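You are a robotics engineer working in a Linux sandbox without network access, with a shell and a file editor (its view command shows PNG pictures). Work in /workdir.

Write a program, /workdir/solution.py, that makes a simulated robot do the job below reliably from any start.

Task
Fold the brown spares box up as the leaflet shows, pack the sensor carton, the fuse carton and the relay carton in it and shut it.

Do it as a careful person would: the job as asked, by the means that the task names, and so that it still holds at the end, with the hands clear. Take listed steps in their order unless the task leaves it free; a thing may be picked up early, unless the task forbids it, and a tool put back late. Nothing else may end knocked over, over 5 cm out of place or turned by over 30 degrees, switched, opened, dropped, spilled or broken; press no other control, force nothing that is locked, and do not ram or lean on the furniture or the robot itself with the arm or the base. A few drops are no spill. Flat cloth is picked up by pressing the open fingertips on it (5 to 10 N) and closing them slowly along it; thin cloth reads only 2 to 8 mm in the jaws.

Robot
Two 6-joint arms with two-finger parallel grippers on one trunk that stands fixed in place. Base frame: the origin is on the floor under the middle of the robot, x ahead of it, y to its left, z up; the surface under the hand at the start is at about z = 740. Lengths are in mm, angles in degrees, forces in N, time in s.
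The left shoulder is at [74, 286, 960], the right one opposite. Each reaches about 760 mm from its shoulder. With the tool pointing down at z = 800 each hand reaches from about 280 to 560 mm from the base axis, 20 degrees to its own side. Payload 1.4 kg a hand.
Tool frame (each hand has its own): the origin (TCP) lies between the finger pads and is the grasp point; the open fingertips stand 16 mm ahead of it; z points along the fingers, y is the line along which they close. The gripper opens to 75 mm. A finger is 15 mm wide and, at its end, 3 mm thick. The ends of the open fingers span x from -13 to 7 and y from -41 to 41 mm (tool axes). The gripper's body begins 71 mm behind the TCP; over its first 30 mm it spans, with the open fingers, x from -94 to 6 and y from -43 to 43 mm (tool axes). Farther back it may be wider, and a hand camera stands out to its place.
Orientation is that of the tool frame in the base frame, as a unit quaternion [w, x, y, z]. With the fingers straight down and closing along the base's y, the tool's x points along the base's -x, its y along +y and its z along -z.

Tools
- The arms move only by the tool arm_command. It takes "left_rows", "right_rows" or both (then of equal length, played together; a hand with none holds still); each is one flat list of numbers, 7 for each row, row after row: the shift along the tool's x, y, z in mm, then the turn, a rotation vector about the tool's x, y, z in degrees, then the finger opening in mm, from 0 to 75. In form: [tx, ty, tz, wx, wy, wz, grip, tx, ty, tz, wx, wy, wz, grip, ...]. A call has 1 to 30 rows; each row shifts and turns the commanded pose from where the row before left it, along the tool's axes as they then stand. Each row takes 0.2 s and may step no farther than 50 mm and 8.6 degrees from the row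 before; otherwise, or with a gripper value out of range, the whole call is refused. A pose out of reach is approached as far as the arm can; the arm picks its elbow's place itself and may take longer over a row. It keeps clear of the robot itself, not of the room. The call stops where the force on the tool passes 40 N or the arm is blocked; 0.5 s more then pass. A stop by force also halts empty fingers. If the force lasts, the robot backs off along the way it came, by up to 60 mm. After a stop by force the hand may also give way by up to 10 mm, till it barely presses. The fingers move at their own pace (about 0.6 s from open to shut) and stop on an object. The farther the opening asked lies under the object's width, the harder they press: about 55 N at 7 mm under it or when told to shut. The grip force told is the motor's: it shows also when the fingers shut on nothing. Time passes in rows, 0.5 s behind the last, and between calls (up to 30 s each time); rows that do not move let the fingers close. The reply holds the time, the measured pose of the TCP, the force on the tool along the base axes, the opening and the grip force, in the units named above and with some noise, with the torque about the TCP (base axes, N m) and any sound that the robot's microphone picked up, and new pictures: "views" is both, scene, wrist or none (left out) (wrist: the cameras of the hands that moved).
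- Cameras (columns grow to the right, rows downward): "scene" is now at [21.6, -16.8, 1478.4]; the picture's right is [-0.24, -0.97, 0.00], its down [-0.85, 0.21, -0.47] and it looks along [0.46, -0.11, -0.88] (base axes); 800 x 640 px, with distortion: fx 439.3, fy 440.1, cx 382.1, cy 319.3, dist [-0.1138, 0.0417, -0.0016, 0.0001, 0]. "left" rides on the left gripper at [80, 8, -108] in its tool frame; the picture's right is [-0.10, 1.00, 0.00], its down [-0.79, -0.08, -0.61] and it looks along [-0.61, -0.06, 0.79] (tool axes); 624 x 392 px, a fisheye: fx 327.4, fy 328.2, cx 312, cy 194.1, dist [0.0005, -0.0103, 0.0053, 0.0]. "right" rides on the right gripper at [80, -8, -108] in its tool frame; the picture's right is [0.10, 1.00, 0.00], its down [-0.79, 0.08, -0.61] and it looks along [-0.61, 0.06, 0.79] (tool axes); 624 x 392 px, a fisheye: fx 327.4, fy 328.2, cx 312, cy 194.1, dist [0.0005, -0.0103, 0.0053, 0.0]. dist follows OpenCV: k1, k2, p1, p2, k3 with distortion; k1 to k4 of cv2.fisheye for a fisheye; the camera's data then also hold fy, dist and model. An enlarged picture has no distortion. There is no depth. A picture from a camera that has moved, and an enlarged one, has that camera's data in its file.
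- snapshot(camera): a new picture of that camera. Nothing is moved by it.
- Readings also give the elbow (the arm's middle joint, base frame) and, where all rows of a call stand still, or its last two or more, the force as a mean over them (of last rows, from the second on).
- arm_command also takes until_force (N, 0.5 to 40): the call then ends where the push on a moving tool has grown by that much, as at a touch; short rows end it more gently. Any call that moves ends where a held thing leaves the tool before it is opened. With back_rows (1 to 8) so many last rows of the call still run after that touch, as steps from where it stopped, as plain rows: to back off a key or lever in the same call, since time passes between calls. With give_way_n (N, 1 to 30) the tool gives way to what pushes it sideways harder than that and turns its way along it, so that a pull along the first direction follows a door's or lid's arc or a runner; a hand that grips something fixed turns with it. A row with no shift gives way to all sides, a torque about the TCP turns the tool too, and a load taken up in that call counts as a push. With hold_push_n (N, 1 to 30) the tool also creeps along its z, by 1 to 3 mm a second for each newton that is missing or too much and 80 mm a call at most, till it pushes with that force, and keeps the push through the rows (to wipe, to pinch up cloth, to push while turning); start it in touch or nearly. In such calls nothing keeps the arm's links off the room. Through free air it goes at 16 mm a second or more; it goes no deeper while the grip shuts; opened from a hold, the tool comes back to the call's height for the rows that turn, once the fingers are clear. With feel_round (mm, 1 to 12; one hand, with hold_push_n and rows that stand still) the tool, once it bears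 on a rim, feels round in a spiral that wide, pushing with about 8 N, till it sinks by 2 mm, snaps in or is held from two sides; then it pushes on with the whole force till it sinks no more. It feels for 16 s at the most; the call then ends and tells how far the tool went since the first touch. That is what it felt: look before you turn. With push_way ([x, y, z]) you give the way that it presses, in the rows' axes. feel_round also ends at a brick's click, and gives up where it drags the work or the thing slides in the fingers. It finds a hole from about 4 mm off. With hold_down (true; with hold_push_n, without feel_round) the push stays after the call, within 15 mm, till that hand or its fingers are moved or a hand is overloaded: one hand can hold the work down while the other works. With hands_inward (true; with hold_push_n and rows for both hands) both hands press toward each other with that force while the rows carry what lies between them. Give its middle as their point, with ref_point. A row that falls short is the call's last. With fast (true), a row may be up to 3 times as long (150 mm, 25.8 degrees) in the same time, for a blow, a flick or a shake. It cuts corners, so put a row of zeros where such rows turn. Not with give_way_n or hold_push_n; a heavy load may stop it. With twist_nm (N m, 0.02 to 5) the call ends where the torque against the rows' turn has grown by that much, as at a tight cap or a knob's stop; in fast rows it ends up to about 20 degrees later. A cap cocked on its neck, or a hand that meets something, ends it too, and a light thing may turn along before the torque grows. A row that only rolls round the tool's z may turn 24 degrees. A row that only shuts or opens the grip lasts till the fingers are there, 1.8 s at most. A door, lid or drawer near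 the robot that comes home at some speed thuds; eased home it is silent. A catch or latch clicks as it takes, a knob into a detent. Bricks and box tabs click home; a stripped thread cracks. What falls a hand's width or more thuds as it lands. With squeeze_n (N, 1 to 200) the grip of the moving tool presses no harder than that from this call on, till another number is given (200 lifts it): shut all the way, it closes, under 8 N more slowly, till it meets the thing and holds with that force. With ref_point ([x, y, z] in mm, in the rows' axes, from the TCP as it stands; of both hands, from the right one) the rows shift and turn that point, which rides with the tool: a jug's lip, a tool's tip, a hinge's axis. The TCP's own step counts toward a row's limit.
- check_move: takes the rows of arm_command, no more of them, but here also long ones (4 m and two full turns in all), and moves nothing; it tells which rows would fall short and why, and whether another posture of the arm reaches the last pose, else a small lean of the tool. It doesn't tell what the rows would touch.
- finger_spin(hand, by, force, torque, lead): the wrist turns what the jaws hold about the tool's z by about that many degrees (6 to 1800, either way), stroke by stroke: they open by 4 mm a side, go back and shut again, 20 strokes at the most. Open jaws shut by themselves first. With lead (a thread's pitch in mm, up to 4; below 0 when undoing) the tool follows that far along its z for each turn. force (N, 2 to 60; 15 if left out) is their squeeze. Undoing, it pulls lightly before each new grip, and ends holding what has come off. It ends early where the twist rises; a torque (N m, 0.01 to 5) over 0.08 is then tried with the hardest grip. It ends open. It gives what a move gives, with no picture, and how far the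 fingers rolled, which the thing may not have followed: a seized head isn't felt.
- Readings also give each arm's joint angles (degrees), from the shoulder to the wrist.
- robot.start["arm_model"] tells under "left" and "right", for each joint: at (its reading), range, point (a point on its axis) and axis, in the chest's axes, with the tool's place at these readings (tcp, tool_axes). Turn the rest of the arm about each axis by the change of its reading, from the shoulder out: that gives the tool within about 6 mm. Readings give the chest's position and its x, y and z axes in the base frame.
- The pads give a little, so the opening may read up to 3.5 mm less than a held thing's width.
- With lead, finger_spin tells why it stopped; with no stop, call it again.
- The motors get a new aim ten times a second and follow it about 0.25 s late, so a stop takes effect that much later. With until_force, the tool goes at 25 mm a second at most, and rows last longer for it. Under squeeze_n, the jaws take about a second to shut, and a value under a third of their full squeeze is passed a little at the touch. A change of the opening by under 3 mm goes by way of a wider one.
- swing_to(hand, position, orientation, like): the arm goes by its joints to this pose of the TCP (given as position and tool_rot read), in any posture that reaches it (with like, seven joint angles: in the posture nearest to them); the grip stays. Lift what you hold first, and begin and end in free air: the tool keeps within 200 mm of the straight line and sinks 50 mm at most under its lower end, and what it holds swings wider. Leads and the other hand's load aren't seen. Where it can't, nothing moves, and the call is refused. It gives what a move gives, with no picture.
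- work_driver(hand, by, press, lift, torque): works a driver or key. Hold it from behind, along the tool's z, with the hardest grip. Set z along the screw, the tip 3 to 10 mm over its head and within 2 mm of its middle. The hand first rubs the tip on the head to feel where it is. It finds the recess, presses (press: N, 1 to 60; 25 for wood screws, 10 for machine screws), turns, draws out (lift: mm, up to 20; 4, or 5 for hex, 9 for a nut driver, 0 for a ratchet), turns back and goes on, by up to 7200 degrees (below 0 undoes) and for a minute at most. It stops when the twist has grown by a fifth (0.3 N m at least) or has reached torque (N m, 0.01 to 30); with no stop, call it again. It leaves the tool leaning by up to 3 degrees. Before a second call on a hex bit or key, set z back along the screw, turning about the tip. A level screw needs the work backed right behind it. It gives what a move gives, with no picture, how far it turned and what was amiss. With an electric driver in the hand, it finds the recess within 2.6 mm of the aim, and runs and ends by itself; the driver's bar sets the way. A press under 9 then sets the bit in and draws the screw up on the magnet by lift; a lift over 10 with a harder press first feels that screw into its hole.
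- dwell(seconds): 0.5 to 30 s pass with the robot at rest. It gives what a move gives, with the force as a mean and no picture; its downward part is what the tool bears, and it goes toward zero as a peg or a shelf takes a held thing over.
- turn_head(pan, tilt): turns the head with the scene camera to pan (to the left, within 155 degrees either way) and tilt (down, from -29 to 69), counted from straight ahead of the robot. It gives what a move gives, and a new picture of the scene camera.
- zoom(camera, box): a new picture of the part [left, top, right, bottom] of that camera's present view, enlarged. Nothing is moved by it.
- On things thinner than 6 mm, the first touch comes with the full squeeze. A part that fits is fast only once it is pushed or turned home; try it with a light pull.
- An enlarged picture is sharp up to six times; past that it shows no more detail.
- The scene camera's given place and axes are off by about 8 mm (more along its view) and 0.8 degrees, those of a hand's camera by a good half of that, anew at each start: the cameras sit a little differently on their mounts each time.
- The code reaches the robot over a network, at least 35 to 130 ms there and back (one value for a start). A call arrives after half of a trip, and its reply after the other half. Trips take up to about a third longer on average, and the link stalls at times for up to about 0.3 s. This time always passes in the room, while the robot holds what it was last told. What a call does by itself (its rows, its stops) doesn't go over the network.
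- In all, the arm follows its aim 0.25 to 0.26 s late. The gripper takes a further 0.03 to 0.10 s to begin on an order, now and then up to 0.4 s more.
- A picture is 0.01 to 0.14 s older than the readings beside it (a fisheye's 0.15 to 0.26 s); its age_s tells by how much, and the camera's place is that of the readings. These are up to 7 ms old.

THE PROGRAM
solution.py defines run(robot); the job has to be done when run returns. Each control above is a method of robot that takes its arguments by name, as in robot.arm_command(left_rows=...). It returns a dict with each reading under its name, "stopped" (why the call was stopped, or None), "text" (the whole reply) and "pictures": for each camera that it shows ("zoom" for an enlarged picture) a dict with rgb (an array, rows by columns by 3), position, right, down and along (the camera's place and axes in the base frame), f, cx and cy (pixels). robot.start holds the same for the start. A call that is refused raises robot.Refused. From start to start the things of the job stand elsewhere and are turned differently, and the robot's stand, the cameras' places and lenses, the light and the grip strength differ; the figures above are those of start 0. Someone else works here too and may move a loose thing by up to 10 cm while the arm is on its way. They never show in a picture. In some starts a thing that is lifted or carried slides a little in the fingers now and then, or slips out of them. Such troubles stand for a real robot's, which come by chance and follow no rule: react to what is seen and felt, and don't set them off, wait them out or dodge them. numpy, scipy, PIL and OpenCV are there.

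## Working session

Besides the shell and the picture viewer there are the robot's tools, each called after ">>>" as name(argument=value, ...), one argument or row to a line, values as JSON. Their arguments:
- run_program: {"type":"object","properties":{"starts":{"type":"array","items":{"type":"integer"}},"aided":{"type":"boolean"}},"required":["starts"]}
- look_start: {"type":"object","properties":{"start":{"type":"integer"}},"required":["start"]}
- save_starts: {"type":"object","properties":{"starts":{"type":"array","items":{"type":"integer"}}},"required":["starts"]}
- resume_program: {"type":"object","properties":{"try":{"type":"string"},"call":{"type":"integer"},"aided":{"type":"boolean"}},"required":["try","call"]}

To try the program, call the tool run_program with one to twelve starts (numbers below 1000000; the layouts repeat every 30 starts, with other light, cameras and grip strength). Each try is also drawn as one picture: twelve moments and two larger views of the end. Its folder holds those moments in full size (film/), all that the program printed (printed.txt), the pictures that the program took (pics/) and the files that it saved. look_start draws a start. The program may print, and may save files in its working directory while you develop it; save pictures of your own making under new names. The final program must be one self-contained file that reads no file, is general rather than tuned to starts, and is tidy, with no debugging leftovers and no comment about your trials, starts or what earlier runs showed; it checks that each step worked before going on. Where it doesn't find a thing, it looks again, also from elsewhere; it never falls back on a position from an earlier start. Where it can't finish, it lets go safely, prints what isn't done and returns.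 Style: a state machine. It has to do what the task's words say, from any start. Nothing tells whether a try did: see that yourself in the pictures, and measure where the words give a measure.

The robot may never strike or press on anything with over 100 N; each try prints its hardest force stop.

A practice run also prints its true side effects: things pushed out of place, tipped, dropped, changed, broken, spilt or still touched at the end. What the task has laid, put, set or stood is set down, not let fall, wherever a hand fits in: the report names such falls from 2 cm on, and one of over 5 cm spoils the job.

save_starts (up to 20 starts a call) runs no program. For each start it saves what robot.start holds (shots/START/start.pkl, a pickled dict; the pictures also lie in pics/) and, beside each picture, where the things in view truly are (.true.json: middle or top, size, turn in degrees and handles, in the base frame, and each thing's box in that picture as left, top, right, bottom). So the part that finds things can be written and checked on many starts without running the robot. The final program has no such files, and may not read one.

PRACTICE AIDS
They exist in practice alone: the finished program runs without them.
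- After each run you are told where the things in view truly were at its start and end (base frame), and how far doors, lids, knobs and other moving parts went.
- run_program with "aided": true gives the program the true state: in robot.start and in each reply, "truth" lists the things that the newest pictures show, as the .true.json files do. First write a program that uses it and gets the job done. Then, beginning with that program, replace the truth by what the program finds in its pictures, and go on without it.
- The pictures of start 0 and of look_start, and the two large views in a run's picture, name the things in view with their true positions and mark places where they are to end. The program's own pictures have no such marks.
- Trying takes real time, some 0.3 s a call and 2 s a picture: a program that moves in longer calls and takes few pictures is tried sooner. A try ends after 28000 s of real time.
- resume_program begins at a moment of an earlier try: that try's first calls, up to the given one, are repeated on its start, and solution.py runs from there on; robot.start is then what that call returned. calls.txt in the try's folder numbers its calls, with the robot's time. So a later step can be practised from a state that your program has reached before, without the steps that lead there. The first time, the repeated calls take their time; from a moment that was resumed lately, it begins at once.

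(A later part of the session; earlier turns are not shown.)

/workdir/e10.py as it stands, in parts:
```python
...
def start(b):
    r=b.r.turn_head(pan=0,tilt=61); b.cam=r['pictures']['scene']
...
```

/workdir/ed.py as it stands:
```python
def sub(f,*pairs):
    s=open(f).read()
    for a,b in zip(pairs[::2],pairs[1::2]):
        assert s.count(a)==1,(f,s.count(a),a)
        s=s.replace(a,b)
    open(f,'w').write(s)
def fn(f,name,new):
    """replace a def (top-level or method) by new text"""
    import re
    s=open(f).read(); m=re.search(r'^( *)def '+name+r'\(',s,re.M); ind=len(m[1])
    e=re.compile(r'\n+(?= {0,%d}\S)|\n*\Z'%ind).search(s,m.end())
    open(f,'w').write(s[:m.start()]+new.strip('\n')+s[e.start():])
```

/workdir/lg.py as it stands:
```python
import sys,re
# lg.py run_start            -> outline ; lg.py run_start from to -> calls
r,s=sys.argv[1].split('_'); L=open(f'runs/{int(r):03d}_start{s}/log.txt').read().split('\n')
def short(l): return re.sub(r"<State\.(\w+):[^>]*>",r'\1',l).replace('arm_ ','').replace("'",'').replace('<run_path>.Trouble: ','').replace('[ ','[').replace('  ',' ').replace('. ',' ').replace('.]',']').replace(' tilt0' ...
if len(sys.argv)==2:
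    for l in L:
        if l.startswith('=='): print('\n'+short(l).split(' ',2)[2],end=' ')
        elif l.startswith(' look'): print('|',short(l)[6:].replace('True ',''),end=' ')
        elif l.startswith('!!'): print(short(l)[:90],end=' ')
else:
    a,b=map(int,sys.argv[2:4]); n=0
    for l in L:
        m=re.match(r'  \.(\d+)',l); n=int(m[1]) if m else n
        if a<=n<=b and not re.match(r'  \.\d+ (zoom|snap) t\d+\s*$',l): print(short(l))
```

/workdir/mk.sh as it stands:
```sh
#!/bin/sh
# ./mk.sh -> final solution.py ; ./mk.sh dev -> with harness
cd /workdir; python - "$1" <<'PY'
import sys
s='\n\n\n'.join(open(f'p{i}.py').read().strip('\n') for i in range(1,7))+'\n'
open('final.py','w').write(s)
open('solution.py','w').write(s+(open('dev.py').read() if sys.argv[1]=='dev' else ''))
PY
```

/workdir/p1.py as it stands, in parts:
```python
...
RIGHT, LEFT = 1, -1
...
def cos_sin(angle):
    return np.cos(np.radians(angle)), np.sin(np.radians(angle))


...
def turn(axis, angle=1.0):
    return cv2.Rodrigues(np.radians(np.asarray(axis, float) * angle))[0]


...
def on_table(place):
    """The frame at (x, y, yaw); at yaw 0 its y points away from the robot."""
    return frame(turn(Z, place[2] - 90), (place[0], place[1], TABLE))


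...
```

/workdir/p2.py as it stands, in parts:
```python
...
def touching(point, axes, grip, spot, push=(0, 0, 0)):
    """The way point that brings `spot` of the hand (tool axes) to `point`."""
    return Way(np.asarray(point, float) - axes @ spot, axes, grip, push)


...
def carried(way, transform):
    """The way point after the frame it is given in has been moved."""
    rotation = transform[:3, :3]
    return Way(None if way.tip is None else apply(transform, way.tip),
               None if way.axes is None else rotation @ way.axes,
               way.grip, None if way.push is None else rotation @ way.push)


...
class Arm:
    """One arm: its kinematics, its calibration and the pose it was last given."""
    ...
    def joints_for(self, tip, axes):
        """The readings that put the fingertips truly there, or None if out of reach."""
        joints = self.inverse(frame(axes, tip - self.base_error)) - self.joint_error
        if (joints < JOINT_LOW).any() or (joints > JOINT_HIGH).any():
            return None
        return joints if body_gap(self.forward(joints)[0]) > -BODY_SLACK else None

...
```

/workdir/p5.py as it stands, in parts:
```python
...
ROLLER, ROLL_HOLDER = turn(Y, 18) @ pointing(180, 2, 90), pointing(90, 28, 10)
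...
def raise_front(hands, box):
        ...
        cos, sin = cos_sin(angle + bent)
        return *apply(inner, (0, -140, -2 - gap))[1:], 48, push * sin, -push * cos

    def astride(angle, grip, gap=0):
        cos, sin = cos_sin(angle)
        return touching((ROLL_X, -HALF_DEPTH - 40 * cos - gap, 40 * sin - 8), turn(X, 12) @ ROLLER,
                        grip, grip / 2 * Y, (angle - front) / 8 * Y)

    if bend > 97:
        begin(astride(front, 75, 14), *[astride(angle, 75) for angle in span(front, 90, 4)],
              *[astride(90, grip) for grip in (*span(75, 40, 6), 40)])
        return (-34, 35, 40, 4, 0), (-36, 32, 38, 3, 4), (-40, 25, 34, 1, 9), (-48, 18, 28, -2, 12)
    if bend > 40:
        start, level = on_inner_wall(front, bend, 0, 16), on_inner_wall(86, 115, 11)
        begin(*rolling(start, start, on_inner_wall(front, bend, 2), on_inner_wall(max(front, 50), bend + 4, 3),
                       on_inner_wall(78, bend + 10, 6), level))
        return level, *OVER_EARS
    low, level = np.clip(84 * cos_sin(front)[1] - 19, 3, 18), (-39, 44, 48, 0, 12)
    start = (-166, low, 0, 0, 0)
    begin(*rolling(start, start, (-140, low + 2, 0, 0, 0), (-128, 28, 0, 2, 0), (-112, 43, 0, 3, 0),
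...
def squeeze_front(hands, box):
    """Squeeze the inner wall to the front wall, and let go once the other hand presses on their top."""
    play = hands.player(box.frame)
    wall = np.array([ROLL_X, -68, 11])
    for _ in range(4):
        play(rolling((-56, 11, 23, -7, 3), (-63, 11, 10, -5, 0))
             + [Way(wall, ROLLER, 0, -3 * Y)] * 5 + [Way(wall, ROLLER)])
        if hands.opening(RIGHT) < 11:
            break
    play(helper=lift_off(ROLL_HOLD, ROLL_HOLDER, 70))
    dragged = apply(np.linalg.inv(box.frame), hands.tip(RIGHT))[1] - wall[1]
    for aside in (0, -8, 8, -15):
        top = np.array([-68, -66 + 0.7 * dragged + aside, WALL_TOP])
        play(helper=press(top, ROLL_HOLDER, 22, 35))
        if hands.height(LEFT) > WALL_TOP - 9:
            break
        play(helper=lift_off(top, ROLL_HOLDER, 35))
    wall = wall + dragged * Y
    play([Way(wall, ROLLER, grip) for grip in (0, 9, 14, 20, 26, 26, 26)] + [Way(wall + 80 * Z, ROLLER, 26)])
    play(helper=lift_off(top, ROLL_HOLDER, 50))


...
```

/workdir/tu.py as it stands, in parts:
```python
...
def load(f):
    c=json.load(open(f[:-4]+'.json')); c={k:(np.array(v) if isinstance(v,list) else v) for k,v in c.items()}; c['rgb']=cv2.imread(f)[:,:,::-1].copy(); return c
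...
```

```bash
cd /workdir; python lg.py 114_165 125 200; echo '{"stop":["CREASE_BACK"],"tmax":560,"resume":"/workdir/runs/111_start165/ck_116.pkl","watch":{},"ck":0,"patch":"job.pending=(FRONT_FREE,job.box.changed(ROLLED)); job.box.update({(\"side\",1):92,(\"side\",-1):90}); job.hands.reply=robot.dwell(seconds=0.5); job.hands.astray={1,-1}"}' > cfg.json
```

```text
 .125 t436 r[36 -62 4] e[1 5 -6] F[-1 4 6] g24/11 l[-34 10 0] e[1 -2 -3] F[-2 -1 16] g0/44 FW=88 IW=58
 .126 t438 r[36 -67 5] e[1 1 -6] F[-2 3 -4] g9/58 l[-33 9 0] e[2 -3 -3] F[-1 0 15] g0/44 WT=71 IW=109 box[411 -87 -2]
 .127 t440 l[-29 16 74] e[6 4 1] F[-1 0 -2] g0/44 box[409 -87 -2] tilt1
 .128 t443 l[-69 -70 37] e[-1 -3 -4] F[-3 0 23] g0/45 box[408 -88 -2] tilt1
 .129 t446 r[34 -64 94] e[-1 5 3] F[1 -1 -2] g26/0 l[-69 -69 36] e[-1 -2 -5] F[-4 0 23] g0/45 !heard: click, click WT=84 IW=94 box[408 -88 -2]
 .130 t447 l[-63 -58 94] e[5 9 3] F[0 0 -1] g0/45 
 .131 t451 r[199 -18 111] e[1 1 1] F[-2 -6 0] g26/0 l[-212 -21 111] e[-1 0 1] F[-1 -6 -1] g0/44 
 look True 0.98 [404 -85 -2] [-4 3 0] FW=87/89 WT=0/84 IW=57/94
```

>>> resume_program(
  try="110_start165",
  call=147,
  aided=true,
)

```text
start 165: the program ran to its end; ended at 569 s after 36 calls; force stops 0; side effects: none; picture: runs/115_start165/film.png
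truly, at the start (base frame, mm): brown spares box middle [402.0, -108.0, 741.0], turned -97.0 degrees; sensor carton middle [477.0, 306.0, 752.0], turned 137.0 degrees; brown spares box inside top [403.0, -108.0, 743.0], turned -97.0 degrees; fuse carton middle [332.0, -350.0, 750.0], turned 82.0 degrees; relay carton middle [401.0, -439.0, 753.0], turned 15.0 degrees; brown spares box left front ear middle [325.0, 23.0, 741.0], turned to 0.0 degrees (shut 90.0, open 0.0); brown spares box inner wall middle [268.0, -91.0, 741.0], turned to 0.0 degrees (shut 90.0, open 0.0); brown spares box wall top middle [289.0, -94.0, 741.0], turned to -0.0 degrees (shut 90.0, open 0.0); brown spares box left side middle [416.0, 12.0, 741.0], turned to 0.0 degrees (shut 90.0, open 0.0); brown spares box front wall middle [312.0, -97.0, 741.0], turned to -0.0 degrees (shut 90.0, open 0.0); brown spares box right front ear middle [296.0, -216.0, 741.0], turned to 0.0 degrees (shut 90.0, open 0.0); brown spares box right side middle [387.0, -227.0, 741.0], turned to 0.0 degrees (shut 90.0, open 0.0); brown spares box right back ear middle [477.0, -238.0, 741.0], turned to 0.0 degrees (shut 90.0, open 0.0); brown spares box left back ear middle [506.0, 1.0, 741.0], turned to 0.0 degrees (shut 90.0, open 0.0); brown spares box back wall middle [492.0, -118.0, 741.0], turned to -0.0 degrees (shut 90.0, open 0.0); brown spares box right lid wing middle [566.0, -239.0, 741.0], turned to 0.0 degrees (shut 90.0, open 0.0)
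truly, at the end (base frame, mm): brown spares box middle [416.0, -84.0, 741.0], turned -91.0 degrees; sensor carton middle [369.0, 322.0, 752.0], turned 88.0 degrees; brown spares box inside top [418.0, -84.0, 743.0], turned -91.0 degrees; fuse carton middle [520.0, -405.0, 750.0], turned 89.0 degrees; relay carton middle [401.0, -439.0, 753.0], turned 15.0 degrees; brown spares box inner wall middle [341.0, -83.0, 782.0], turned to 61.8 degrees (shut 90.0, open 0.0); brown spares box wall top middle [322.0, -83.0, 775.0], turned to 53.7 degrees (shut 90.0, open 0.0); brown spares box right front ear middle [346.0, -161.0, 759.0], turned to 89.0 degrees (shut 90.0, open 0.0); brown spares box left side middle [418.0, 16.0, 761.0], turned to 92.2 degrees (shut 90.0, open 0.0); brown spares box front wall middle [332.0, -83.0, 757.0], turned to 51.4 degrees (shut 90.0, open 0.0); brown spares box left back ear middle [485.0, -6.0, 759.0], turned to 91.1 degrees (shut 90.0, open 0.0); brown spares box left front ear middle [348.0, -6.0, 759.0], turned to 88.2 degrees (shut 90.0, open 0.0); brown spares box right side middle [414.0, -185.0, 761.0], turned to 92.4 degrees (shut 90.0, open 0.0); brown spares box back wall middle [507.0, -86.0, 741.0], turned to 0.0 degrees (shut 90.0, open 0.0); brown spares box right back ear middle [485.0, -165.0, 759.0], turned to 83.5 degrees (shut 90.0, open 0.0); brown spares box lid middle [592.0, -87.0, 741.0], turned to -0.0 degrees (shut 90.0, open 0.0)
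truly, parts that move: brown spares box left front ear turns from 90 (shut) to 0 (open) degrees: 0 at the start, 0 to 108.4 on the way, 88.2 at the end; brown spares box inner wall turns from 90 (shut) to 0 (open) degrees: 0 at the start, 0 to 107.7 on the way, 61.8 at the end; brown spares box wall top turns from 90 (shut) to 0 (open) degrees: -0 at the start, -0 to 72.7 on the way, 53.7 at the end; brown spares box left side turns from 90 (shut) to 0 (open) degrees: 0 at the start, 0 to 92.6 on the way, 92.2 at the end; brown spares box front wall turns from 90 (shut) to 0 (open) degrees: -0 at the start, -0 to 90 on the way, 51.4 at the end; brown spares box right front ear turns from 90 (shut) to 0 (open) degrees: 0 at the start, 0 to 99 on the way, 89 at the end; brown spares box right side turns from 90 (shut) to 0 (open) degrees: 0 at the start, 0 to 92.4 on the way, 92.4 at the end; brown spares box right back ear turns from 90 (shut) to 0 (open) degrees: 0 at the start, 0 to 83.6 on the way, 83.5 at the end
Trouble while raising the front wall and rolling it over the ears: the inner wall is caught on the ears
Trouble while raising the front wall and rolling it over the ears: the inner wall is caught on the ears
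Trouble while raising the front wall and rolling it over the ears: the inner wall is caught on the ears
Not done: raising the front wall and rolling it over the ears; locking the tabs; creasing the back wall; folding the lid's wings; folding the lid's flap; raising the back wall and the lid; packing the cartons; shutting the lid
ROLL_FRONT t569 {'clear': 2, 'crease by edge': 2, '(ears, -1)': 2, 'roll': 3, '(trouble, <State.ROLL_FRONT: raising the front wall and rolling it over the ears>)': 3}
```

```bash
cd /workdir; python lg.py 115_165 0 200
```

```text
 .117 t459 r[274 8 130] e[63 21 20] F[-1 -5 0] g0/45 l[-303 -60 134] e[-88 -23 24] F[-1 5 -1] g0/44 RS=92 LS=88 RFE=89 LFE=86 RBE=84 LBE=91 IW=62 WT=54 FW=51 s[369, 322, 752, -2, 0] f[520, -405, 750, -1, 0] r[401, -439, 753, -75, 
 .118 swin t460 
 .119 swin t461 
 look True 0.98 [412 -84 -0] [-5 4 0] FW=55/51 WT=4/54 IW=83/62
== ROLL_FRONT roll 0 t461 ck116
 .121 t467 r[35 -108 66] e[0 0 -2] F[1 0 3] g48/0 l[-34 9 -3] e[1 -3 -6] F[-2 1 23] g0/44 
 .122 t471 r[37 -82 40] e[2 -14 5] F[2 -5 21] g48/0 l[-34 9 -3] e[1 -3 -6] F[-2 1 22] g0/44 LS=90 LFE=90 IW=67 WT=58 FW=56
 .123 t474 r[37 -74 34] e[3 -7 19] F[4 -8 36] g29/14 l[-34 11 -1] e[1 -1 -4] F[-2 0 16] g0/44 RFE=99 LFE=102 IW=72 WT=53 FW=59
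 .124 t478 r[36 -87 42] e[1 -18 1] F[-1 -1 7] g48/0 l[-34 11 -1] e[1 -1 -4] F[-2 -1 16] g0/44 LS=92 RFE=90 LFE=108 IW=59 WT=64
 .125 t481 r[37 -79 35] e[2 -12 20] F[3 -6 36] g25/0 l[-34 11 -1] e[1 -1 -4] F[-3 -2 16] g0/44 
 .126 t485 r[36 -87 42] e[1 -18 1] F[-1 -1 7] g48/0 l[-34 11 -1] e[1 -1 -4] F[-5 -1 16] g0/44 LFE=104
 .127 t488 r[36 -79 35] e[1 -12 20] F[4 -7 36] g26/0 l[-34 11 -1] e[1 -1 -4] F[-2 1 16] g0/44 
 .128 t492 r[35 -87 42] e[0 -18 1] F[-1 0 6] g47/0 l[-34 11 -1] e[1 -1 -4] F[-3 1 16] g0/44 box[418 -88 -1]
!! TROUBLE the inner wall is caught on the ears
 .129 t494 r[43 -69 110] e[-4 1 0] F[0 0 -3] g68/0 l[-48 12 110] e[5 4 0] F[0 -1 -2] g20/0 LFE=88 IW=61 WT=54 FW=51 box[417 -87 -1]
== ROLL_FRONT (trouble, ROLL_FRONT) 0 t494 ck116
 .130 t498 r[202 -20 111] e[2 0 1] F[0 -6 0] g68/0 l[-214 -25 107] e[0 -1 -3] F[1 5 0] g20/0 
 look True 0.97 [412 -83 -0] [-5 4 0] FW=55/51 WT=5/54 IW=89/61
== ROLL_FRONT roll 1 t498 ck129
 .132 t505 r[35 -105 65] e[0 -1 -1] F[0 1 2] g48/0 l[-37 10 -3] e[-2 -2 -6] F[-3 0 23] g0/44 
 .133 t508 r[37 -86 40] e[2 -17 5] F[2 -6 21] g48/0 l[-37 9 -3] e[-2 -3 -6] F[-2 0 22] g0/45 IW=66 WT=60 FW=55
 .134 t511 r[37 -77 34] e[2 -10 20] F[2 -9 36] g26/0 l[-36 11 -1] e[-1 -1 -4] F[-5 -2 15] g0/44 LFE=91
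 .135 t515 r[36 -86 42] e[1 -17 1] F[-1 -1 8] g48/0 l[-36 10 -1] e[-1 -2 -4] F[-4 0 16] g0/44 LFE=95 IW=61 WT=63 FW=57
 .136 t518 r[36 -78 35] e[1 -11 20] F[4 -8 37] g26/0 l[-36 11 -1] e[-1 -1 -4] F[-3 1 15] g0/45 
 .137 t522 r[35 -86 42] e[0 -17 1] F[-1 -1 7] g48/0 l[-36 11 -1] e[-1 -1 -4] F[-4 -1 17] g0/44 IW=59 WT=65
 .138 t525 r[36 -78 34] e[1 -11 20] F[4 -6 36] g25/0 l[-36 11 -1] e[-1 -1 -4] F[-4 -1 16] g0/44 
 .139 t529 r[35 -87 42] e[0 -18 1] F[-1 -2 8] g48/0 l[-36 11 -1] e[-1 -1 -4] F[-5 -1 16] g0/44 
!! TROUBLE the inner wall is caught on the ears
 .140 t532 r[45 -70 109] e[-2 0 -1] F[1 -1 -2] g68/0 l[-51 10 110] e[3 2 0] F[0 0 -2] g20/0 LFE=88 IW=61 WT=54 FW=51 box[417 -86 -1]
== ROLL_FRONT (trouble, ROLL_FRONT) 1 t532 ck129
 .141 t535 r[200 -20 109] e[1 0 -1] F[-1 -5 0] g68/0 l[-213 -25 107] e[0 -2 -3] F[1 6 -1] g20/0 
 look True 0.98 [412 -82 -0] [-5 4 0] FW=54/51 WT=3/54 IW=84/61
== ROLL_FRONT roll 2 t535 ck140
 .143 t542 r[35 -110 67] e[0 -1 -1] F[1 1 1] g48/0 l[-35 8 -3] e[0 -4 -6] F[-2 1 21] g0/44 
 .144 t546 r[37 -86 40] e[2 -17 5] F[2 -8 21] g48/0 l[-35 8 -3] e[0 -4 -6] F[-3 -2 22] g0/44 IW=68 WT=58
 .145 t549 r[37 -77 34] e[3 -10 20] F[3 -6 36] g26/0 l[-34 9 -1] e[1 -3 -4] F[-4 -1 15] g0/44 RFE=92 LFE=94 IW=70 WT=56 FW=54
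 .146 t553 r[35 -84 42] e[1 -15 0] F[-1 0 8] g48/0 l[-34 9 -1] e[1 -3 -4] F[-4 -1 16] g0/44 IW=64 WT=61 FW=57
 .147 t556 r[36 -75 34] e[1 -8 20] F[4 -8 36] g26/1 l[-35 9 -1] e[0 -3 -4] F[-3 -2 15] g0/45 IW=68 WT=57
 .148 t560 r[35 -86 42] e[0 -17 1] F[-1 -2 7] g48/0 l[-35 9 -1] e[0 -3 -4] F[-4 -1 16] g0/44 RFE=90 IW=60 WT=64
 .149 t563 r[35 -78 34] e[0 -11 20] F[4 -6 36] g26/0 l[-34 10 -1] e[1 -2 -4] F[-3 1 16] g0/44 IW=63 WT=62 FW=59
 .150 t567 r[34 -85 42] e[-1 -16 1] F[-2 0 8] g47/0 l[-34 9 -1] e[1 -3 -4] F[-3 1 15] g0/44 IW=59 WT=64
!! TROUBLE the inner wall is caught on the ears
 .151 t569 r[44 -69 110] e[-3 1 0] F[-1 0 -2] g68/0 l[-48 9 111] e[5 0 1] F[0 -1 -1] g20/0 LFE=88 IW=62 WT=54 FW=51 box[416 -84 -1]
== ROLL_FRONT (trouble, ROLL_FRONT) 2 t569 ck140
```

```bash
cd /workdir && grep -n "folding_spot" p4.py | head; cat > /tmp/r.py <<'EOF'
import pickle,glob
exec(open('p1.py').read()+open('p2.py').read()+open('p3.py').read()+open('p4.py').read()+open('p5.py').read())
st=pickle.load(open('shots/0/start.pkl','rb')); a=Arm(RIGHT,st)
for x in(360,380,400,430):
  for y in(-120,-60,0,40):
    B=on_table((x,y,0)); o=[]
    for ang,g,gap in((51,75,14),(90,75,0),(90,40,0)):
        c,s=cos_sin(ang); ok=[l for l in range(0,40) if a.joints_for(*carried(touching((35,-71.5-40*c-gap,40*s-8),turn(X,l)@ROLLER,g,g/2*Y),B)[:2]) is not None]
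        o.append(max(ok) if ok else None)
    print(x,y,o,end=' | ')
  print()
EOF
python /tmp/r.py; grep -h -B1 "== ROLL_FRONT roll 0" runs/10[13]*/log.txt | grep look | cut -c17-35 | tr '\n' ' '; grep -h "WT=.*/.*IW=" runs/08[7-9]*/log.txt runs/09[0-3]*/log.txt | grep -v "FW=[89]./" | sed 's/.*FW/FW/' | tr '\n' ';'
```

```text
32:        self.folding_spot = self.wing_spot = None
78:        self.folding_spot = self.clear_spot(408, 398, 112, [(300, 110), (215, 160), (150, 290)])
191:    right = min(scene.folding_spot[1] + 25, scene.wing_spot[1] + 25, 0) - LANE
360 -120 [38, 39, 39] | 360 -60 [38, 39, 39] | 360 0 [38, 39, 39] | 360 40 [38, 39, 39] | 
380 -120 [39, 39, 39] | 380 -60 [39, 39, 39] | 380 0 [39, 39, 39] | 380 40 [39, 39, 39] | 
400 -120 [39, 39, 39] | 400 -60 [39, 39, 39] | 400 0 [39, 39, 39] | 400 40 [39, 39, 39] | 
430 -120 [39, 39, 39] | 430 -60 [39, 39, 39] | 430 0 [39, 39, 39] | 430 40 [39, 39, 39] | 
[418.   0.  -2.] [- [414.   6.  -1.] [- [410. -67.   0.] [4 [404.  -1.  -1.] [2 [403.  -9.  -1.] [  [410.   2.   0.] [- [412.   2.   1.] [1 [411. -10.  -1.] [1 [410.  -2.  -1.] [1 [414.  -6.  -0.] [  [409.   4.   2.] [1 [415.   1.  -1.] [1 [411.  -6.   1.] [1 [411.  -1.   0.] [1 [418.   2.  -2.] [  [413.   0.  -1.] [- [415.  -0.  -2.] [- [413.  -9.  -0.] [1 [414.  -1.  -1.] [- [400.   4.  -1.] [2 [414.  -2.  -1.] [- [402.  -6.  -1.] [  FW=29/91 WT=0/57 IW=0/122;FW=29/52 WT=0/34 IW=0/69;FW=29/52 WT=0/34 IW=0/69;FW=29/52 WT=0/34 IW=0/69;FW=29/52 WT=0/34 IW=0/69;FW=29/52 WT=0/34 IW=0/69;FW=29/52 WT=0/34 IW=0/69;FW=29/52 WT=0/34 IW=0/69;FW=29/52 WT=0/34 IW=0/69;FW=29/52 WT=0/34 IW=0/69;FW=29/52 WT=0/34 IW=0/69;FW=29/52 WT=0/34 IW=0/69;FW=29/52 WT=0/34 IW=0/69;FW=29/52 WT=0/34 IW=0/69;FW=54/52 WT=44/57 IW=30/29;FW=54/53 WT=69/57 IW=45/51;FW=54/52 WT=48/45 IW=45/61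;FW=54/52 WT=24/57 IW=54/29;FW=111/89 WT=0/91 IW=0/88;
```

```bash
cd /workdir && cat > /tmp/e.py <<'EOF'
from ed import *
sub('p5.py',"turn(X, 12) @ ROLLER","turn(X, 26) @ ROLLER","if bend > 97:","if bend > 66:",
"return (-34, 35, 40, 4, 0), (-36, 32, 38, 3, 4),","return (-34, 35, 40, 4, 2), (-36, 32, 38, 3, 5),",
"-66 + 0.7 * dragged + aside","-68 + 0.7 * dragged + aside","(0, -8, 8, -15)","(0, -9, 9, -18)")
EOF
PYTHONPATH=. python /tmp/e.py && ./mk.sh dev
```

```text
(no output)
```

>>> resume_program(
  try="110_start165",
  call=147,
  aided=true,
)

```text
start 165: the program ran to its end; ended at 493 s after 16 calls; force stops 0; side effects: none; picture: runs/116_start165/film.png
truly, at the start (base frame, mm): brown spares box middle [402.0, -108.0, 741.0], turned -97.0 degrees; sensor carton middle [477.0, 306.0, 752.0], turned 137.0 degrees; brown spares box inside top [403.0, -108.0, 743.0], turned -97.0 degrees; fuse carton middle [332.0, -350.0, 750.0], turned 82.0 degrees; relay carton middle [401.0, -439.0, 753.0], turned 15.0 degrees; brown spares box left front ear middle [325.0, 23.0, 741.0], turned to 0.0 degrees (shut 90.0, open 0.0); brown spares box inner wall middle [268.0, -91.0, 741.0], turned to 0.0 degrees (shut 90.0, open 0.0); brown spares box wall top middle [289.0, -94.0, 741.0], turned to -0.0 degrees (shut 90.0, open 0.0); brown spares box left side middle [416.0, 12.0, 741.0], turned to 0.0 degrees (shut 90.0, open 0.0); brown spares box front wall middle [312.0, -97.0, 741.0], turned to -0.0 degrees (shut 90.0, open 0.0); brown spares box right front ear middle [296.0, -216.0, 741.0], turned to 0.0 degrees (shut 90.0, open 0.0); brown spares box right side middle [387.0, -227.0, 741.0], turned to 0.0 degrees (shut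 90.0, open 0.0); brown spares box right back ear middle [477.0, -238.0, 741.0], turned to 0.0 degrees (shut 90.0, open 0.0); brown spares box left back ear middle [506.0, 1.0, 741.0], turned to 0.0 degrees (shut 90.0, open 0.0); brown spares box back wall middle [492.0, -118.0, 741.0], turned to -0.0 degrees (shut 90.0, open 0.0); brown spares box right lid wing middle [566.0, -239.0, 741.0], turned to 0.0 degrees (shut 90.0, open 0.0)
truly, at the end (base frame, mm): brown spares box middle [410.0, -92.0, 742.0], turned -92.0 degrees; sensor carton middle [369.0, 322.0, 752.0], turned 88.0 degrees; brown spares box inside top [412.0, -92.0, 743.0], turned -92.0 degrees; fuse carton middle [520.0, -405.0, 750.0], turned 89.0 degrees; relay carton middle [401.0, -439.0, 753.0], turned 15.0 degrees; brown spares box right side middle [406.0, -192.0, 761.0], turned to 91.8 degrees (shut 90.0, open 0.0); brown spares box left side middle [415.0, 10.0, 761.0], turned to 89.0 degrees (shut 90.0, open 0.0); brown spares box right front ear middle [338.0, -166.0, 760.0], turned to 89.5 degrees (shut 90.0, open 0.0); brown spares box right back ear middle [477.0, -174.0, 760.0], turned to 83.6 degrees (shut 90.0, open 0.0); brown spares box left front ear middle [345.0, -10.0, 761.0], turned to 89.5 degrees (shut 90.0, open 0.0); brown spares box left back ear middle [481.0, -15.0, 761.0], turned to 91.1 degrees (shut 90.0, open 0.0); brown spares box wall top middle [342.0, -89.0, 780.0], turned to 85.1 degrees (shut 90.0, open 0.0); brown spares box inner wall middle [345.0, -89.0, 762.0], turned to 93.8 degrees (shut 90.0, open 0.0); brown spares box front wall middle [338.0, -88.0, 761.0], turned to 89.2 degrees (shut 90.0, open 0.0); brown spares box right lid wing middle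 [584.0, -210.0, 742.0], turned to 1.1 degrees (shut 90.0, open 0.0); brown spares box back wall middle [501.0, -96.0, 742.0], turned to -0.2 degrees (shut 90.0, open 0.0)
truly, parts that move: brown spares box left front ear turns from 90 (shut) to 0 (open) degrees: 0 at the start, 0 to 89.5 on the way, 89.5 at the end; brown spares box inner wall turns from 90 (shut) to 0 (open) degrees: 0 at the start, 0 to 108.3 on the way, 93.8 at the end; brown spares box wall top turns from 90 (shut) to 0 (open) degrees: -0 at the start, -0 to 85.1 on the way, 85.1 at the end; brown spares box left side turns from 90 (shut) to 0 (open) degrees: 0 at the start, 0 to 89 on the way, 89 at the end; brown spares box front wall turns from 90 (shut) to 0 (open) degrees: -0 at the start, -0 to 89.8 on the way, 89.2 at the end; brown spares box right front ear turns from 90 (shut) to 0 (open) degrees: 0 at the start, 0 to 89.5 on the way, 89.5 at the end; brown spares box right side turns from 90 (shut) to 0 (open) degrees: 0 at the start, 0 to 91.8 on the way, 91.8 at the end; brown spares box right back ear turns from 90 (shut) to 0 (open) degrees: 0 at the start, 0 to 83.6 on the way, 83.6 at the end
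Not done: creasing the back wall; folding the lid's wings; folding the lid's flap; raising the back wall and the lid; packing the cartons; shutting the lid
CREASE_BACK t493 {'clear': 2, 'crease by edge': 2, '(ears, -1)': 2}
```

```bash
cd /workdir; python lg.py 116_165 120 140; echo '{"stop":["CREASE_BACK"],"tmax":520,"resume":"/workdir/runs/111_start165/ck_116.pkl","watch":{},"ck":0,"patch":"job.pending=({\"front\":(0,45)},None); job.box.update({(\"side\",1):92,(\"side\",-1):90}); job.hands.reply=robot.dwell(seconds=0.5); job.hands.astray={1,-1}; job.hands.arms[-1].base_error=job.hands.arms[-1].base_error-[13,0,0]"}' > cfg.json
```

```text
 look True 0.98 [412 -84 -0] [-5 4 0] FW=53/51 WT=14/54 IW=74/62
== ROLL_FRONT roll 0 t461 ck116
 .121 t468 r[36 -78 39] e[1 -2 -3] F[0 0 3] g75/0 l[-35 9 -3] e[0 -3 -6] F[-1 1 22] g0/44 
 .122 t472 r[36 -52 43] e[0 2 1] F[-1 2 -1] g40/1 l[-35 9 -3] e[0 -3 -6] F[-2 1 22] g0/44 LFE=89 FW=83 box[418 -89  0]
 .123 t476 r[36 -68 3] e[1 -1 -12] F[-1 6 5] g26/2 l[-35 10 -1] e[0 -2 -4] F[-1 2 16] g0/44 IW=91 WT=77 FW=88 box[417 -89 -1]
 .124 t477 r[36 -67 3] e[1 0 -8] F[1 5 3] g24/2 l[-35 10 -1] e[0 -2 -4] F[-2 2 16] g0/44 
 .125 t480 r[37 -68 5] e[2 0 -6] F[-3 4 -4] g9/58 l[-33 8 0] e[2 -4 -3] F[0 1 16] g0/44 IW=108 WT=72 box[413 -91 -3]
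 .126 t482 l[-32 17 74] e[3 5 1] F[0 0 -2] g0/44 box[411 -91 -2] tilt1
 .127 t484 l[-69 -73 38] e[-1 -3 -3] F[-3 1 23] g0/44 box[410 -91 -2] tilt1
 .128 t488 r[33 -65 93] e[-2 6 2] F[0 -1 -3] g26/0 l[-69 -73 37] e[-1 -4 -4] F[-2 0 21] g0/44 !heard: click, click IW=94 WT=85 box[410 -92 -2]
 .129 t489 l[-63 -62 97] e[5 7 6] F[-1 1 0] g0/44 
 .130 t493 r[201 -18 110] e[1 2 0] F[-1 -6 0] g26/0 l[-213 -24 110] e[1 0 0] F[-1 -7 1] g0/44 
 look True 0.98 [406 -88 -2] [-4 4 -0] FW=85/89 WT=0/85 IW=57/94
```

>>> resume_program(
  try="110_start165",
  call=131,
  aided=true,
)

```text
start 165: the program ran to its end; ended at 463 s after 23 calls; force stops 0; side effects: none; picture: runs/117_start165/film.png
truly, at the start (base frame, mm): brown spares box middle [402.0, -108.0, 741.0], turned -97.0 degrees; sensor carton middle [477.0, 306.0, 752.0], turned 137.0 degrees; brown spares box inside top [403.0, -108.0, 743.0], turned -97.0 degrees; fuse carton middle [332.0, -350.0, 750.0], turned 82.0 degrees; relay carton middle [401.0, -439.0, 753.0], turned 15.0 degrees; brown spares box left front ear middle [325.0, 23.0, 741.0], turned to 0.0 degrees (shut 90.0, open 0.0); brown spares box inner wall middle [268.0, -91.0, 741.0], turned to 0.0 degrees (shut 90.0, open 0.0); brown spares box wall top middle [289.0, -94.0, 741.0], turned to -0.0 degrees (shut 90.0, open 0.0); brown spares box left side middle [416.0, 12.0, 741.0], turned to 0.0 degrees (shut 90.0, open 0.0); brown spares box front wall middle [312.0, -97.0, 741.0], turned to -0.0 degrees (shut 90.0, open 0.0); brown spares box right front ear middle [296.0, -216.0, 741.0], turned to 0.0 degrees (shut 90.0, open 0.0); brown spares box right side middle [387.0, -227.0, 741.0], turned to 0.0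 degrees (shut 90.0, open 0.0); brown spares box right back ear middle [477.0, -238.0, 741.0], turned to 0.0 degrees (shut 90.0, open 0.0); brown spares box left back ear middle [506.0, 1.0, 741.0], turned to 0.0 degrees (shut 90.0, open 0.0); brown spares box back wall middle [492.0, -118.0, 741.0], turned to -0.0 degrees (shut 90.0, open 0.0); brown spares box right lid wing middle [566.0, -239.0, 741.0], turned to 0.0 degrees (shut 90.0, open 0.0)
truly, at the end (base frame, mm): brown spares box middle [404.0, -86.0, 742.0], turned -90.0 degrees; sensor carton middle [369.0, 322.0, 752.0], turned 88.0 degrees; brown spares box inside top [405.0, -86.0, 743.0], turned -90.0 degrees; fuse carton middle [520.0, -405.0, 750.0], turned 89.0 degrees; relay carton middle [401.0, -439.0, 753.0], turned 15.0 degrees; brown spares box right side middle [404.0, -187.0, 761.0], turned to 91.8 degrees (shut 90.0, open 0.0); brown spares box left side middle [403.0, 16.0, 761.0], turned to 88.7 degrees (shut 90.0, open 0.0); brown spares box right front ear middle [335.0, -163.0, 760.0], turned to 89.5 degrees (shut 90.0, open 0.0); brown spares box left back ear middle [471.0, -5.0, 761.0], turned to 91.2 degrees (shut 90.0, open 0.0); brown spares box right back ear middle [474.0, -165.0, 760.0], turned to 83.6 degrees (shut 90.0, open 0.0); brown spares box left front ear middle [335.0, -7.0, 761.0], turned to 89.5 degrees (shut 90.0, open 0.0); brown spares box wall top middle [335.0, -86.0, 780.0], turned to 88.4 degrees (shut 90.0, open 0.0); brown spares box inner wall middle [339.0, -86.0, 761.0], turned to 90.6 degrees (shut 90.0, open 0.0); brown spares box left lid wing middle [582.0, 26.0, 742.0], turned to 1.1 degrees (shut 90.0, open 0.0); brown spares box front wall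 middle [332.0, -86.0, 761.0], turned to 89.2 degrees (shut 90.0, open 0.0); brown spares box right lid wing middle [582.0, -196.0, 742.0], turned to 1.2 degrees (shut 90.0, open 0.0)
truly, parts that move: brown spares box left front ear turns from 90 (shut) to 0 (open) degrees: 0 at the start, 0 to 90.6 on the way, 89.5 at the end; brown spares box inner wall turns from 90 (shut) to 0 (open) degrees: 0 at the start, 0 to 109 on the way, 90.6 at the end; brown spares box wall top turns from 90 (shut) to 0 (open) degrees: -0 at the start, -0 to 98 on the way, 88.4 at the end; brown spares box left side turns from 90 (shut) to 0 (open) degrees: 0 at the start, 0 to 91.1 on the way, 88.7 at the end; brown spares box front wall turns from 90 (shut) to 0 (open) degrees: -0 at the start, -0 to 90.7 on the way, 89.2 at the end; brown spares box right front ear turns from 90 (shut) to 0 (open) degrees: 0 at the start, 0 to 90.8 on the way, 89.5 at the end; brown spares box right side turns from 90 (shut) to 0 (open) degrees: 0 at the start, 0 to 92.4 on the way, 91.8 at the end; brown spares box right back ear turns from 90 (shut) to 0 (open) degrees: 0 at the start, 0 to 83.6 on the way, 83.6 at the end
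Not done: creasing the back wall; folding the lid's wings; folding the lid's flap; raising the back wall and the lid; packing the cartons; shutting the lid
CREASE_BACK t463 {'clear': 2, 'crease by edge': 2, '(ears, -1)': 2}
```

```bash
cd /workdir; python lg.py 117_165 126 140
```

```text
 .126 t438 r[36 -67 5] e[1 1 -6] F[-2 4 -4] g9/58 l[-33 9 0] e[2 -3 -3] F[-2 -1 15] g0/44 WT=71 IW=109 box[411 -87 -2]
 .127 t440 l[-30 16 73] e[5 4 0] F[-1 0 -2] g0/44 box[409 -87 -2] tilt1
 .128 t442 l[-80 -78 17] e[-12 -10 -24] F[1 3 14] g0/44 box[406 -87 -1]
 .129 t444 l[-66 -60 78] e[2 9 2] F[-1 1 -1] g0/44 box[405 -87 -1]
 .130 t446 l[-81 -83 17] e[-13 -5 -24] F[0 2 14] g0/45 WT=73 IW=107 box[403 -86  0]
 .131 t448 l[-65 -67 77] e[3 10 1] F[0 -1 -2] g0/44 
 .132 t450 l[-80 -77 13] e[-12 -18 -28] F[3 1 12] g0/44 LS=89
 .133 t452 l[-65 -54 80] e[3 5 4] F[1 -1 -1] g0/45 
 .134 t455 l[-69 -89 38] e[-1 -2 -3] F[-4 2 22] g0/44 box[403 -86 -1]
 .135 t458 r[31 -64 93] e[-4 4 2] F[1 0 -2] g26/0 l[-68 -88 37] e[0 -2 -4] F[-2 0 23] g0/44 !heard: click, click WT=88 IW=91 box[404 -86  0]
 .136 t459 l[-62 -78 96] e[6 8 5] F[-2 0 -1] g0/45 
 .137 t463 r[199 -18 111] e[1 1 1] F[0 -5 0] g26/0 l[-211 -19 111] e[0 2 1] F[0 -6 -1] g0/44 
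 look True 0.98 [399 -82  0] [-5 4 0] FW=86/89 WT=0/88 IW=63/91
```

```bash
cd /workdir && cat > /tmp/e.py <<'EOF'
from ed import *
sub('p5.py',"-68 + 0.7 * dragged + aside","-70 + 0.7 * dragged + aside","(0, -9, 9, -18)","(0, -11, -21, 10)")
EOF
PYTHONPATH=. python /tmp/e.py && ./mk.sh dev && sed -i 's/base_error-\[13/base_error+[12/' cfg.json
```

```text
(no output)
```

>>> resume_program(
  try="110_start165",
  call=131,
  aided=true,
)

```text
start 165: the program ran to its end; ended at 452 s after 17 calls; force stops 0; side effects: none; picture: runs/118_start165/film.png
truly, at the start (base frame, mm): brown spares box middle [402.0, -108.0, 741.0], turned -97.0 degrees; sensor carton middle [477.0, 306.0, 752.0], turned 137.0 degrees; brown spares box inside top [403.0, -108.0, 743.0], turned -97.0 degrees; fuse carton middle [332.0, -350.0, 750.0], turned 82.0 degrees; relay carton middle [401.0, -439.0, 753.0], turned 15.0 degrees; brown spares box left front ear middle [325.0, 23.0, 741.0], turned to 0.0 degrees (shut 90.0, open 0.0); brown spares box inner wall middle [268.0, -91.0, 741.0], turned to 0.0 degrees (shut 90.0, open 0.0); brown spares box wall top middle [289.0, -94.0, 741.0], turned to -0.0 degrees (shut 90.0, open 0.0); brown spares box left side middle [416.0, 12.0, 741.0], turned to 0.0 degrees (shut 90.0, open 0.0); brown spares box front wall middle [312.0, -97.0, 741.0], turned to -0.0 degrees (shut 90.0, open 0.0); brown spares box right front ear middle [296.0, -216.0, 741.0], turned to 0.0 degrees (shut 90.0, open 0.0); brown spares box right side middle [387.0, -227.0, 741.0], turned to 0.0 degrees (shut 90.0, open 0.0); brown spares box right back ear middle [477.0, -238.0, 741.0], turned to 0.0 degrees (shut 90.0,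 open 0.0); brown spares box left back ear middle [506.0, 1.0, 741.0], turned to 0.0 degrees (shut 90.0, open 0.0); brown spares box back wall middle [492.0, -118.0, 741.0], turned to -0.0 degrees (shut 90.0, open 0.0); brown spares box right lid wing middle [566.0, -239.0, 741.0], turned to 0.0 degrees (shut 90.0, open 0.0)
truly, at the end (base frame, mm): brown spares box middle [409.0, -88.0, 742.0], turned -92.0 degrees; sensor carton middle [369.0, 322.0, 752.0], turned 88.0 degrees; brown spares box inside top [410.0, -88.0, 743.0], turned -92.0 degrees; fuse carton middle [520.0, -405.0, 750.0], turned 89.0 degrees; relay carton middle [401.0, -439.0, 753.0], turned 15.0 degrees; brown spares box right side middle [406.0, -188.0, 761.0], turned to 91.8 degrees (shut 90.0, open 0.0); brown spares box left side middle [412.0, 14.0, 761.0], turned to 90.1 degrees (shut 90.0, open 0.0); brown spares box right front ear middle [338.0, -163.0, 760.0], turned to 89.5 degrees (shut 90.0, open 0.0); brown spares box left front ear middle [343.0, -8.0, 760.0], turned to 89.5 degrees (shut 90.0, open 0.0); brown spares box right back ear middle [477.0, -169.0, 760.0], turned to 83.6 degrees (shut 90.0, open 0.0); brown spares box left back ear middle [479.0, -10.0, 760.0], turned to 91.3 degrees (shut 90.0, open 0.0); brown spares box wall top middle [340.0, -85.0, 780.0], turned to 82.3 degrees (shut 90.0, open 0.0); brown spares box inner wall middle [344.0, -86.0, 762.0], turned to 96.5 degrees (shut 90.0, open 0.0); brown spares box front wall middle [337.0, -85.0, 761.0], turned to 89.3 degrees (shut 90.0, open 0.0); brown spares box right lid wing middle [584.0, -204.0, 742.0], turned to 1.2 degrees (shut 90.0, open 0.0); brown spares box back wall middle [499.0, -90.0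, 742.0], turned to -0.0 degrees (shut 90.0, open 0.0)
truly, parts that move: brown spares box left front ear turns from 90 (shut) to 0 (open) degrees: 0 at the start, 0 to 91 on the way, 89.5 at the end; brown spares box inner wall turns from 90 (shut) to 0 (open) degrees: 0 at the start, 0 to 109.2 on the way, 96.5 at the end; brown spares box wall top turns from 90 (shut) to 0 (open) degrees: -0 at the start, -0 to 97.7 on the way, 82.3 at the end; brown spares box left side turns from 90 (shut) to 0 (open) degrees: 0 at the start, 0 to 91.1 on the way, 90.1 at the end; brown spares box front wall turns from 90 (shut) to 0 (open) degrees: -0 at the start, -0 to 90.7 on the way, 89.3 at the end; brown spares box right front ear turns from 90 (shut) to 0 (open) degrees: 0 at the start, 0 to 91.3 on the way, 89.5 at the end; brown spares box right side turns from 90 (shut) to 0 (open) degrees: 0 at the start, 0 to 92.4 on the way, 91.8 at the end; brown spares box right back ear turns from 90 (shut) to 0 (open) degrees: 0 at the start, 0 to 83.6 on the way, 83.6 at the end
Not done: creasing the back wall; folding the lid's wings; folding the lid's flap; raising the back wall and the lid; packing the cartons; shutting the lid
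CREASE_BACK t451 {'clear': 2, 'crease by edge': 2, '(ears, -1)': 2}
```

```bash
cd /workdir && python lg.py 118_165 127 140; echo '{"stop":["CREASE_FRONT"],"tmax":280,"resume":"/workdir/runs/111_start165/ck_89.pkl","watch":{"FOLD_EARS":"wrist"},"ck":0,"patch":"Hands.ROWS_PER_CALL=4; _f=fold_ears; globals()[\"fold_ears\"]=lambda h,b,s,e,a,f=_f: f(h,b,s,e[:1],a)"}' > cfg.json
```

```text
 .127 t440 l[-29 17 74] e[6 5 1] F[-1 0 -1] g0/45 box[410 -87 -2] tilt1
 .128 t443 l[-69 -73 36] e[-1 -3 -5] F[-3 0 23] g0/44 WT=73 box[409 -87 -2] tilt1
 .129 t446 r[33 -63 94] e[-2 5 3] F[-1 0 -3] g26/0 l[-69 -73 36] e[-1 -3 -5] F[-3 0 22] g0/45 !heard: click, click WT=82 IW=96
 .130 t448 l[-63 -61 95] e[5 9 4] F[-1 0 -2] g0/44 box[409 -88 -2]
 .131 t451 r[200 -17 110] e[2 2 0] F[-1 -5 0] g26/0 l[-211 -20 111] e[0 1 1] F[-1 -6 1] g0/44 
 look True 0.98 [405 -84 -1] [-4 4 1] FW=88/89 WT=0/82 IW=60/96
```

>>> resume_program(
  try="111_start165",
  call=89,
  aided=true,
)

```text
start 165: the program ran to its end; ended at 297 s after 24 calls; force stops 0; side effects: none; picture: runs/119_start165/film.png
truly, at the start (base frame, mm): brown spares box middle [402.0, -108.0, 741.0], turned -97.0 degrees; sensor carton middle [477.0, 306.0, 752.0], turned 137.0 degrees; brown spares box inside top [403.0, -108.0, 743.0], turned -97.0 degrees; fuse carton middle [332.0, -350.0, 750.0], turned 82.0 degrees; relay carton middle [401.0, -439.0, 753.0], turned 15.0 degrees; brown spares box left front ear middle [325.0, 23.0, 741.0], turned to 0.0 degrees (shut 90.0, open 0.0); brown spares box inner wall middle [268.0, -91.0, 741.0], turned to 0.0 degrees (shut 90.0, open 0.0); brown spares box wall top middle [289.0, -94.0, 741.0], turned to -0.0 degrees (shut 90.0, open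 0.0); brown spares box left side middle [416.0, 12.0, 741.0], turned to 0.0 degrees (shut 90.0, open 0.0); brown spares box front wall middle [312.0, -97.0, 741.0], turned to -0.0 degrees (shut 90.0, open 0.0); brown spares box right front ear middle [296.0, -216.0, 741.0], turned to 0.0 degrees (shut 90.0, open 0.0); brown spares box right side middle [387.0, -227.0, 741.0], turned to 0.0 degrees (shut 90.0, open 0.0); brown spares box right back ear middle [477.0, -238.0, 741.0], turned to 0.0 degrees (shut 90.0, open 0.0); brown spares box left back ear middle [506.0, 1.0, 741.0], turned to 0.0 degrees (shut 90.0, open 0.0); brown spares box back wall middle [492.0, -118.0, 741.0], turned to -0.0 degrees (shut 90.0, open 0.0); brown spares box right lid wing middle [566.0, -239.0, 741.0], turned to 0.0 degrees (shut 90.0, open 0.0)
truly, at the end (base frame, mm): brown spares box middle [414.0, -90.0, 742.0], turned -96.0 degrees; sensor carton middle [367.0, 322.0, 752.0], turned 89.0 degrees; brown spares box inside top [416.0, -90.0, 743.0], turned -96.0 degrees; fuse carton middle [521.0, -406.0, 750.0], turned 89.0 degrees; relay carton middle [401.0, -439.0, 753.0], turned 15.0 degrees; brown spares box left side middle [426.0, 15.0, 760.0], turned to 79.1 degrees (shut 90.0, open 0.0); brown spares box right back ear middle [474.0, -181.0, 764.0], turned to 87.2 degrees (shut 90.0, open 0.0); brown spares box right side middle [403.0, -194.0, 760.0], turned to 78.7 degrees (shut 90.0, open 0.0); brown spares box left back ear middle [492.0, -14.0, 764.0], turned to 89.3 degrees (shut 90.0, open 0.0); brown spares box left front ear middle [339.0, 36.0, 758.0], turned to -28.9 degrees (shut 90.0, open 0.0); brown spares box right front ear middle [337.0, -164.0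, 765.0], turned to 89.7 degrees (shut 90.0, open 0.0); brown spares box back wall middle [505.0, -100.0, 742.0], turned to 0.1 degrees (shut 90.0, open 0.0); brown spares box front wall middle [324.0, -79.0, 742.0], turned to 0.2 degrees (shut 90.0, open 0.0); brown spares box wall top middle [302.0, -77.0, 742.0], turned to -0.0 degrees (shut 90.0, open 0.0); brown spares box lid middle [590.0, -109.0, 742.0], turned to -0.1 degrees (shut 90.0, open 0.0); brown spares box inner wall middle [280.0, -74.0, 742.0], turned to -0.0 degrees (shut 90.0, open 0.0)
truly, parts that move: brown spares box left front ear turns from 90 (shut) to 0 (open) degrees: 0 at the start, -56.9 to 1.2 on the way, -28.9 at the end; brown spares box inner wall turns from 90 (shut) to 0 (open) degrees: 0 at the start, 0 to 0 on the way, -0 at the end; brown spares box wall top turns from 90 (shut) to 0 (open) degrees: -0 at the start, -0 to -0 on the way, -0 at the end; brown spares box left side turns from 90 (shut) to 0 (open) degrees: 0 at the start, -0.1 to 154.4 on the way, 79.1 at the end; brown spares box front wall turns from 90 (shut) to 0 (open) degrees: -0 at the start, -0 to 1.2 on the way, 0.2 at the end; brown spares box right front ear turns from 90 (shut) to 0 (open) degrees: 0 at the start, -73.2 to 164.4 on the way, 89.7 at the end; brown spares box right side turns from 90 (shut) to 0 (open) degrees: 0 at the start, -0.1 to 158.9 on the way, 78.7 at the end; brown spares box right back ear turns from 90 (shut) to 0 (open) degrees: 0 at the start, -73.2 to 159.2 on the way, 87.2 at the end
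Not done: folding the ears in; creasing the front wall; raising the front wall and rolling it over the ears; locking the tabs; creasing the back wall; folding the lid's wings; folding the lid's flap; raising the back wall and the lid; packing the cartons; shutting the lid
FOLD_EARS t297 {'clear': 2, 'crease by edge': 2}
```

```bash
cd /workdir; python lg.py 119_165 97 112 | sed -E 's/r\[[^]]*\] e\[[^]]*\] F\[[^]]*\] g[0-9/]* //'; ls runs/119_start165/pics/*left.png | xargs -n1 basename | tr '\n' ' '
```

```text
 .97 t276 l[-135 59 82] e[0 -1 2] F[-3 -7 -1] g0/45 
 .98 t278 l[-140 91 35] e[-52 44 9] F[0 0 1] g0/44 
 .99 t279 l[-126 109 16] e[-38 62 -10] F[-4 -9 0] g0/45 
 .100 t280 l[-108 114 13] e[-20 67 -13] F[-4 -10 0] g0/44 LBE=-13
 .101 t282 l[-90 108 8] e[-2 61 -18] F[2 7 0] g0/44 LS=93 LBE=26
 .102 t283 l[-91 92 5] e[-2 45 -21] F[1 11 -1] g0/44 LBE=33
 .103 t284 l[-79 85 17] e[9 38 -9] F[3 12 -1] g0/44 LBE=82
 .104 t286 l[-86 65 22] e[2 18 -3] F[4 8 0] g0/44 LS=83 LBE=147
 .105 t287 l[-88 56 22] e[0 9 -4] F[5 9 -1] g0/44 LBE=159
 .106 t289 l[-88 56 22] e[0 9 -4] F[4 7 -1] g0/45 
 .107 t290 l[-89 56 22] e[0 9 -4] F[4 8 -1] g0/45 box[414 -90 -6]
 .108 t291 l[-72 80 18] e[5 -15 -48] F[-5 -10 -1] g0/44 LS=79 LBE=99
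 .109 t292 l[-77 100 58] e[0 5 -8] F[-2 -8 0] g0/44 LBE=89 box[415 -90 -6]
 .110 t293 l[-74 106 77] e[4 11 11] F[-3 -9 1] g0/45 
 .111 t295 l[-113 32 70] e[17 32 -20] F[4 10 0] g0/44 
 .112 t296 l[-132 -4 86] e[-2 -4 -4] F[4 7 0] g0/45 box[414 -90 -6]
120_left.png 121_left.png 123_left.png 124_left.png 126_left.png 127_left.png 128_left.png 129_left.png 130_left.png 131_left.png 132_left.png 133_left.png 134_left.png 135_left.png 136_left.png 138_left.png 139_left.png 140_left.png 141_left.png 142_left.png 143_left.png 144_left.png 145_left.png 
```

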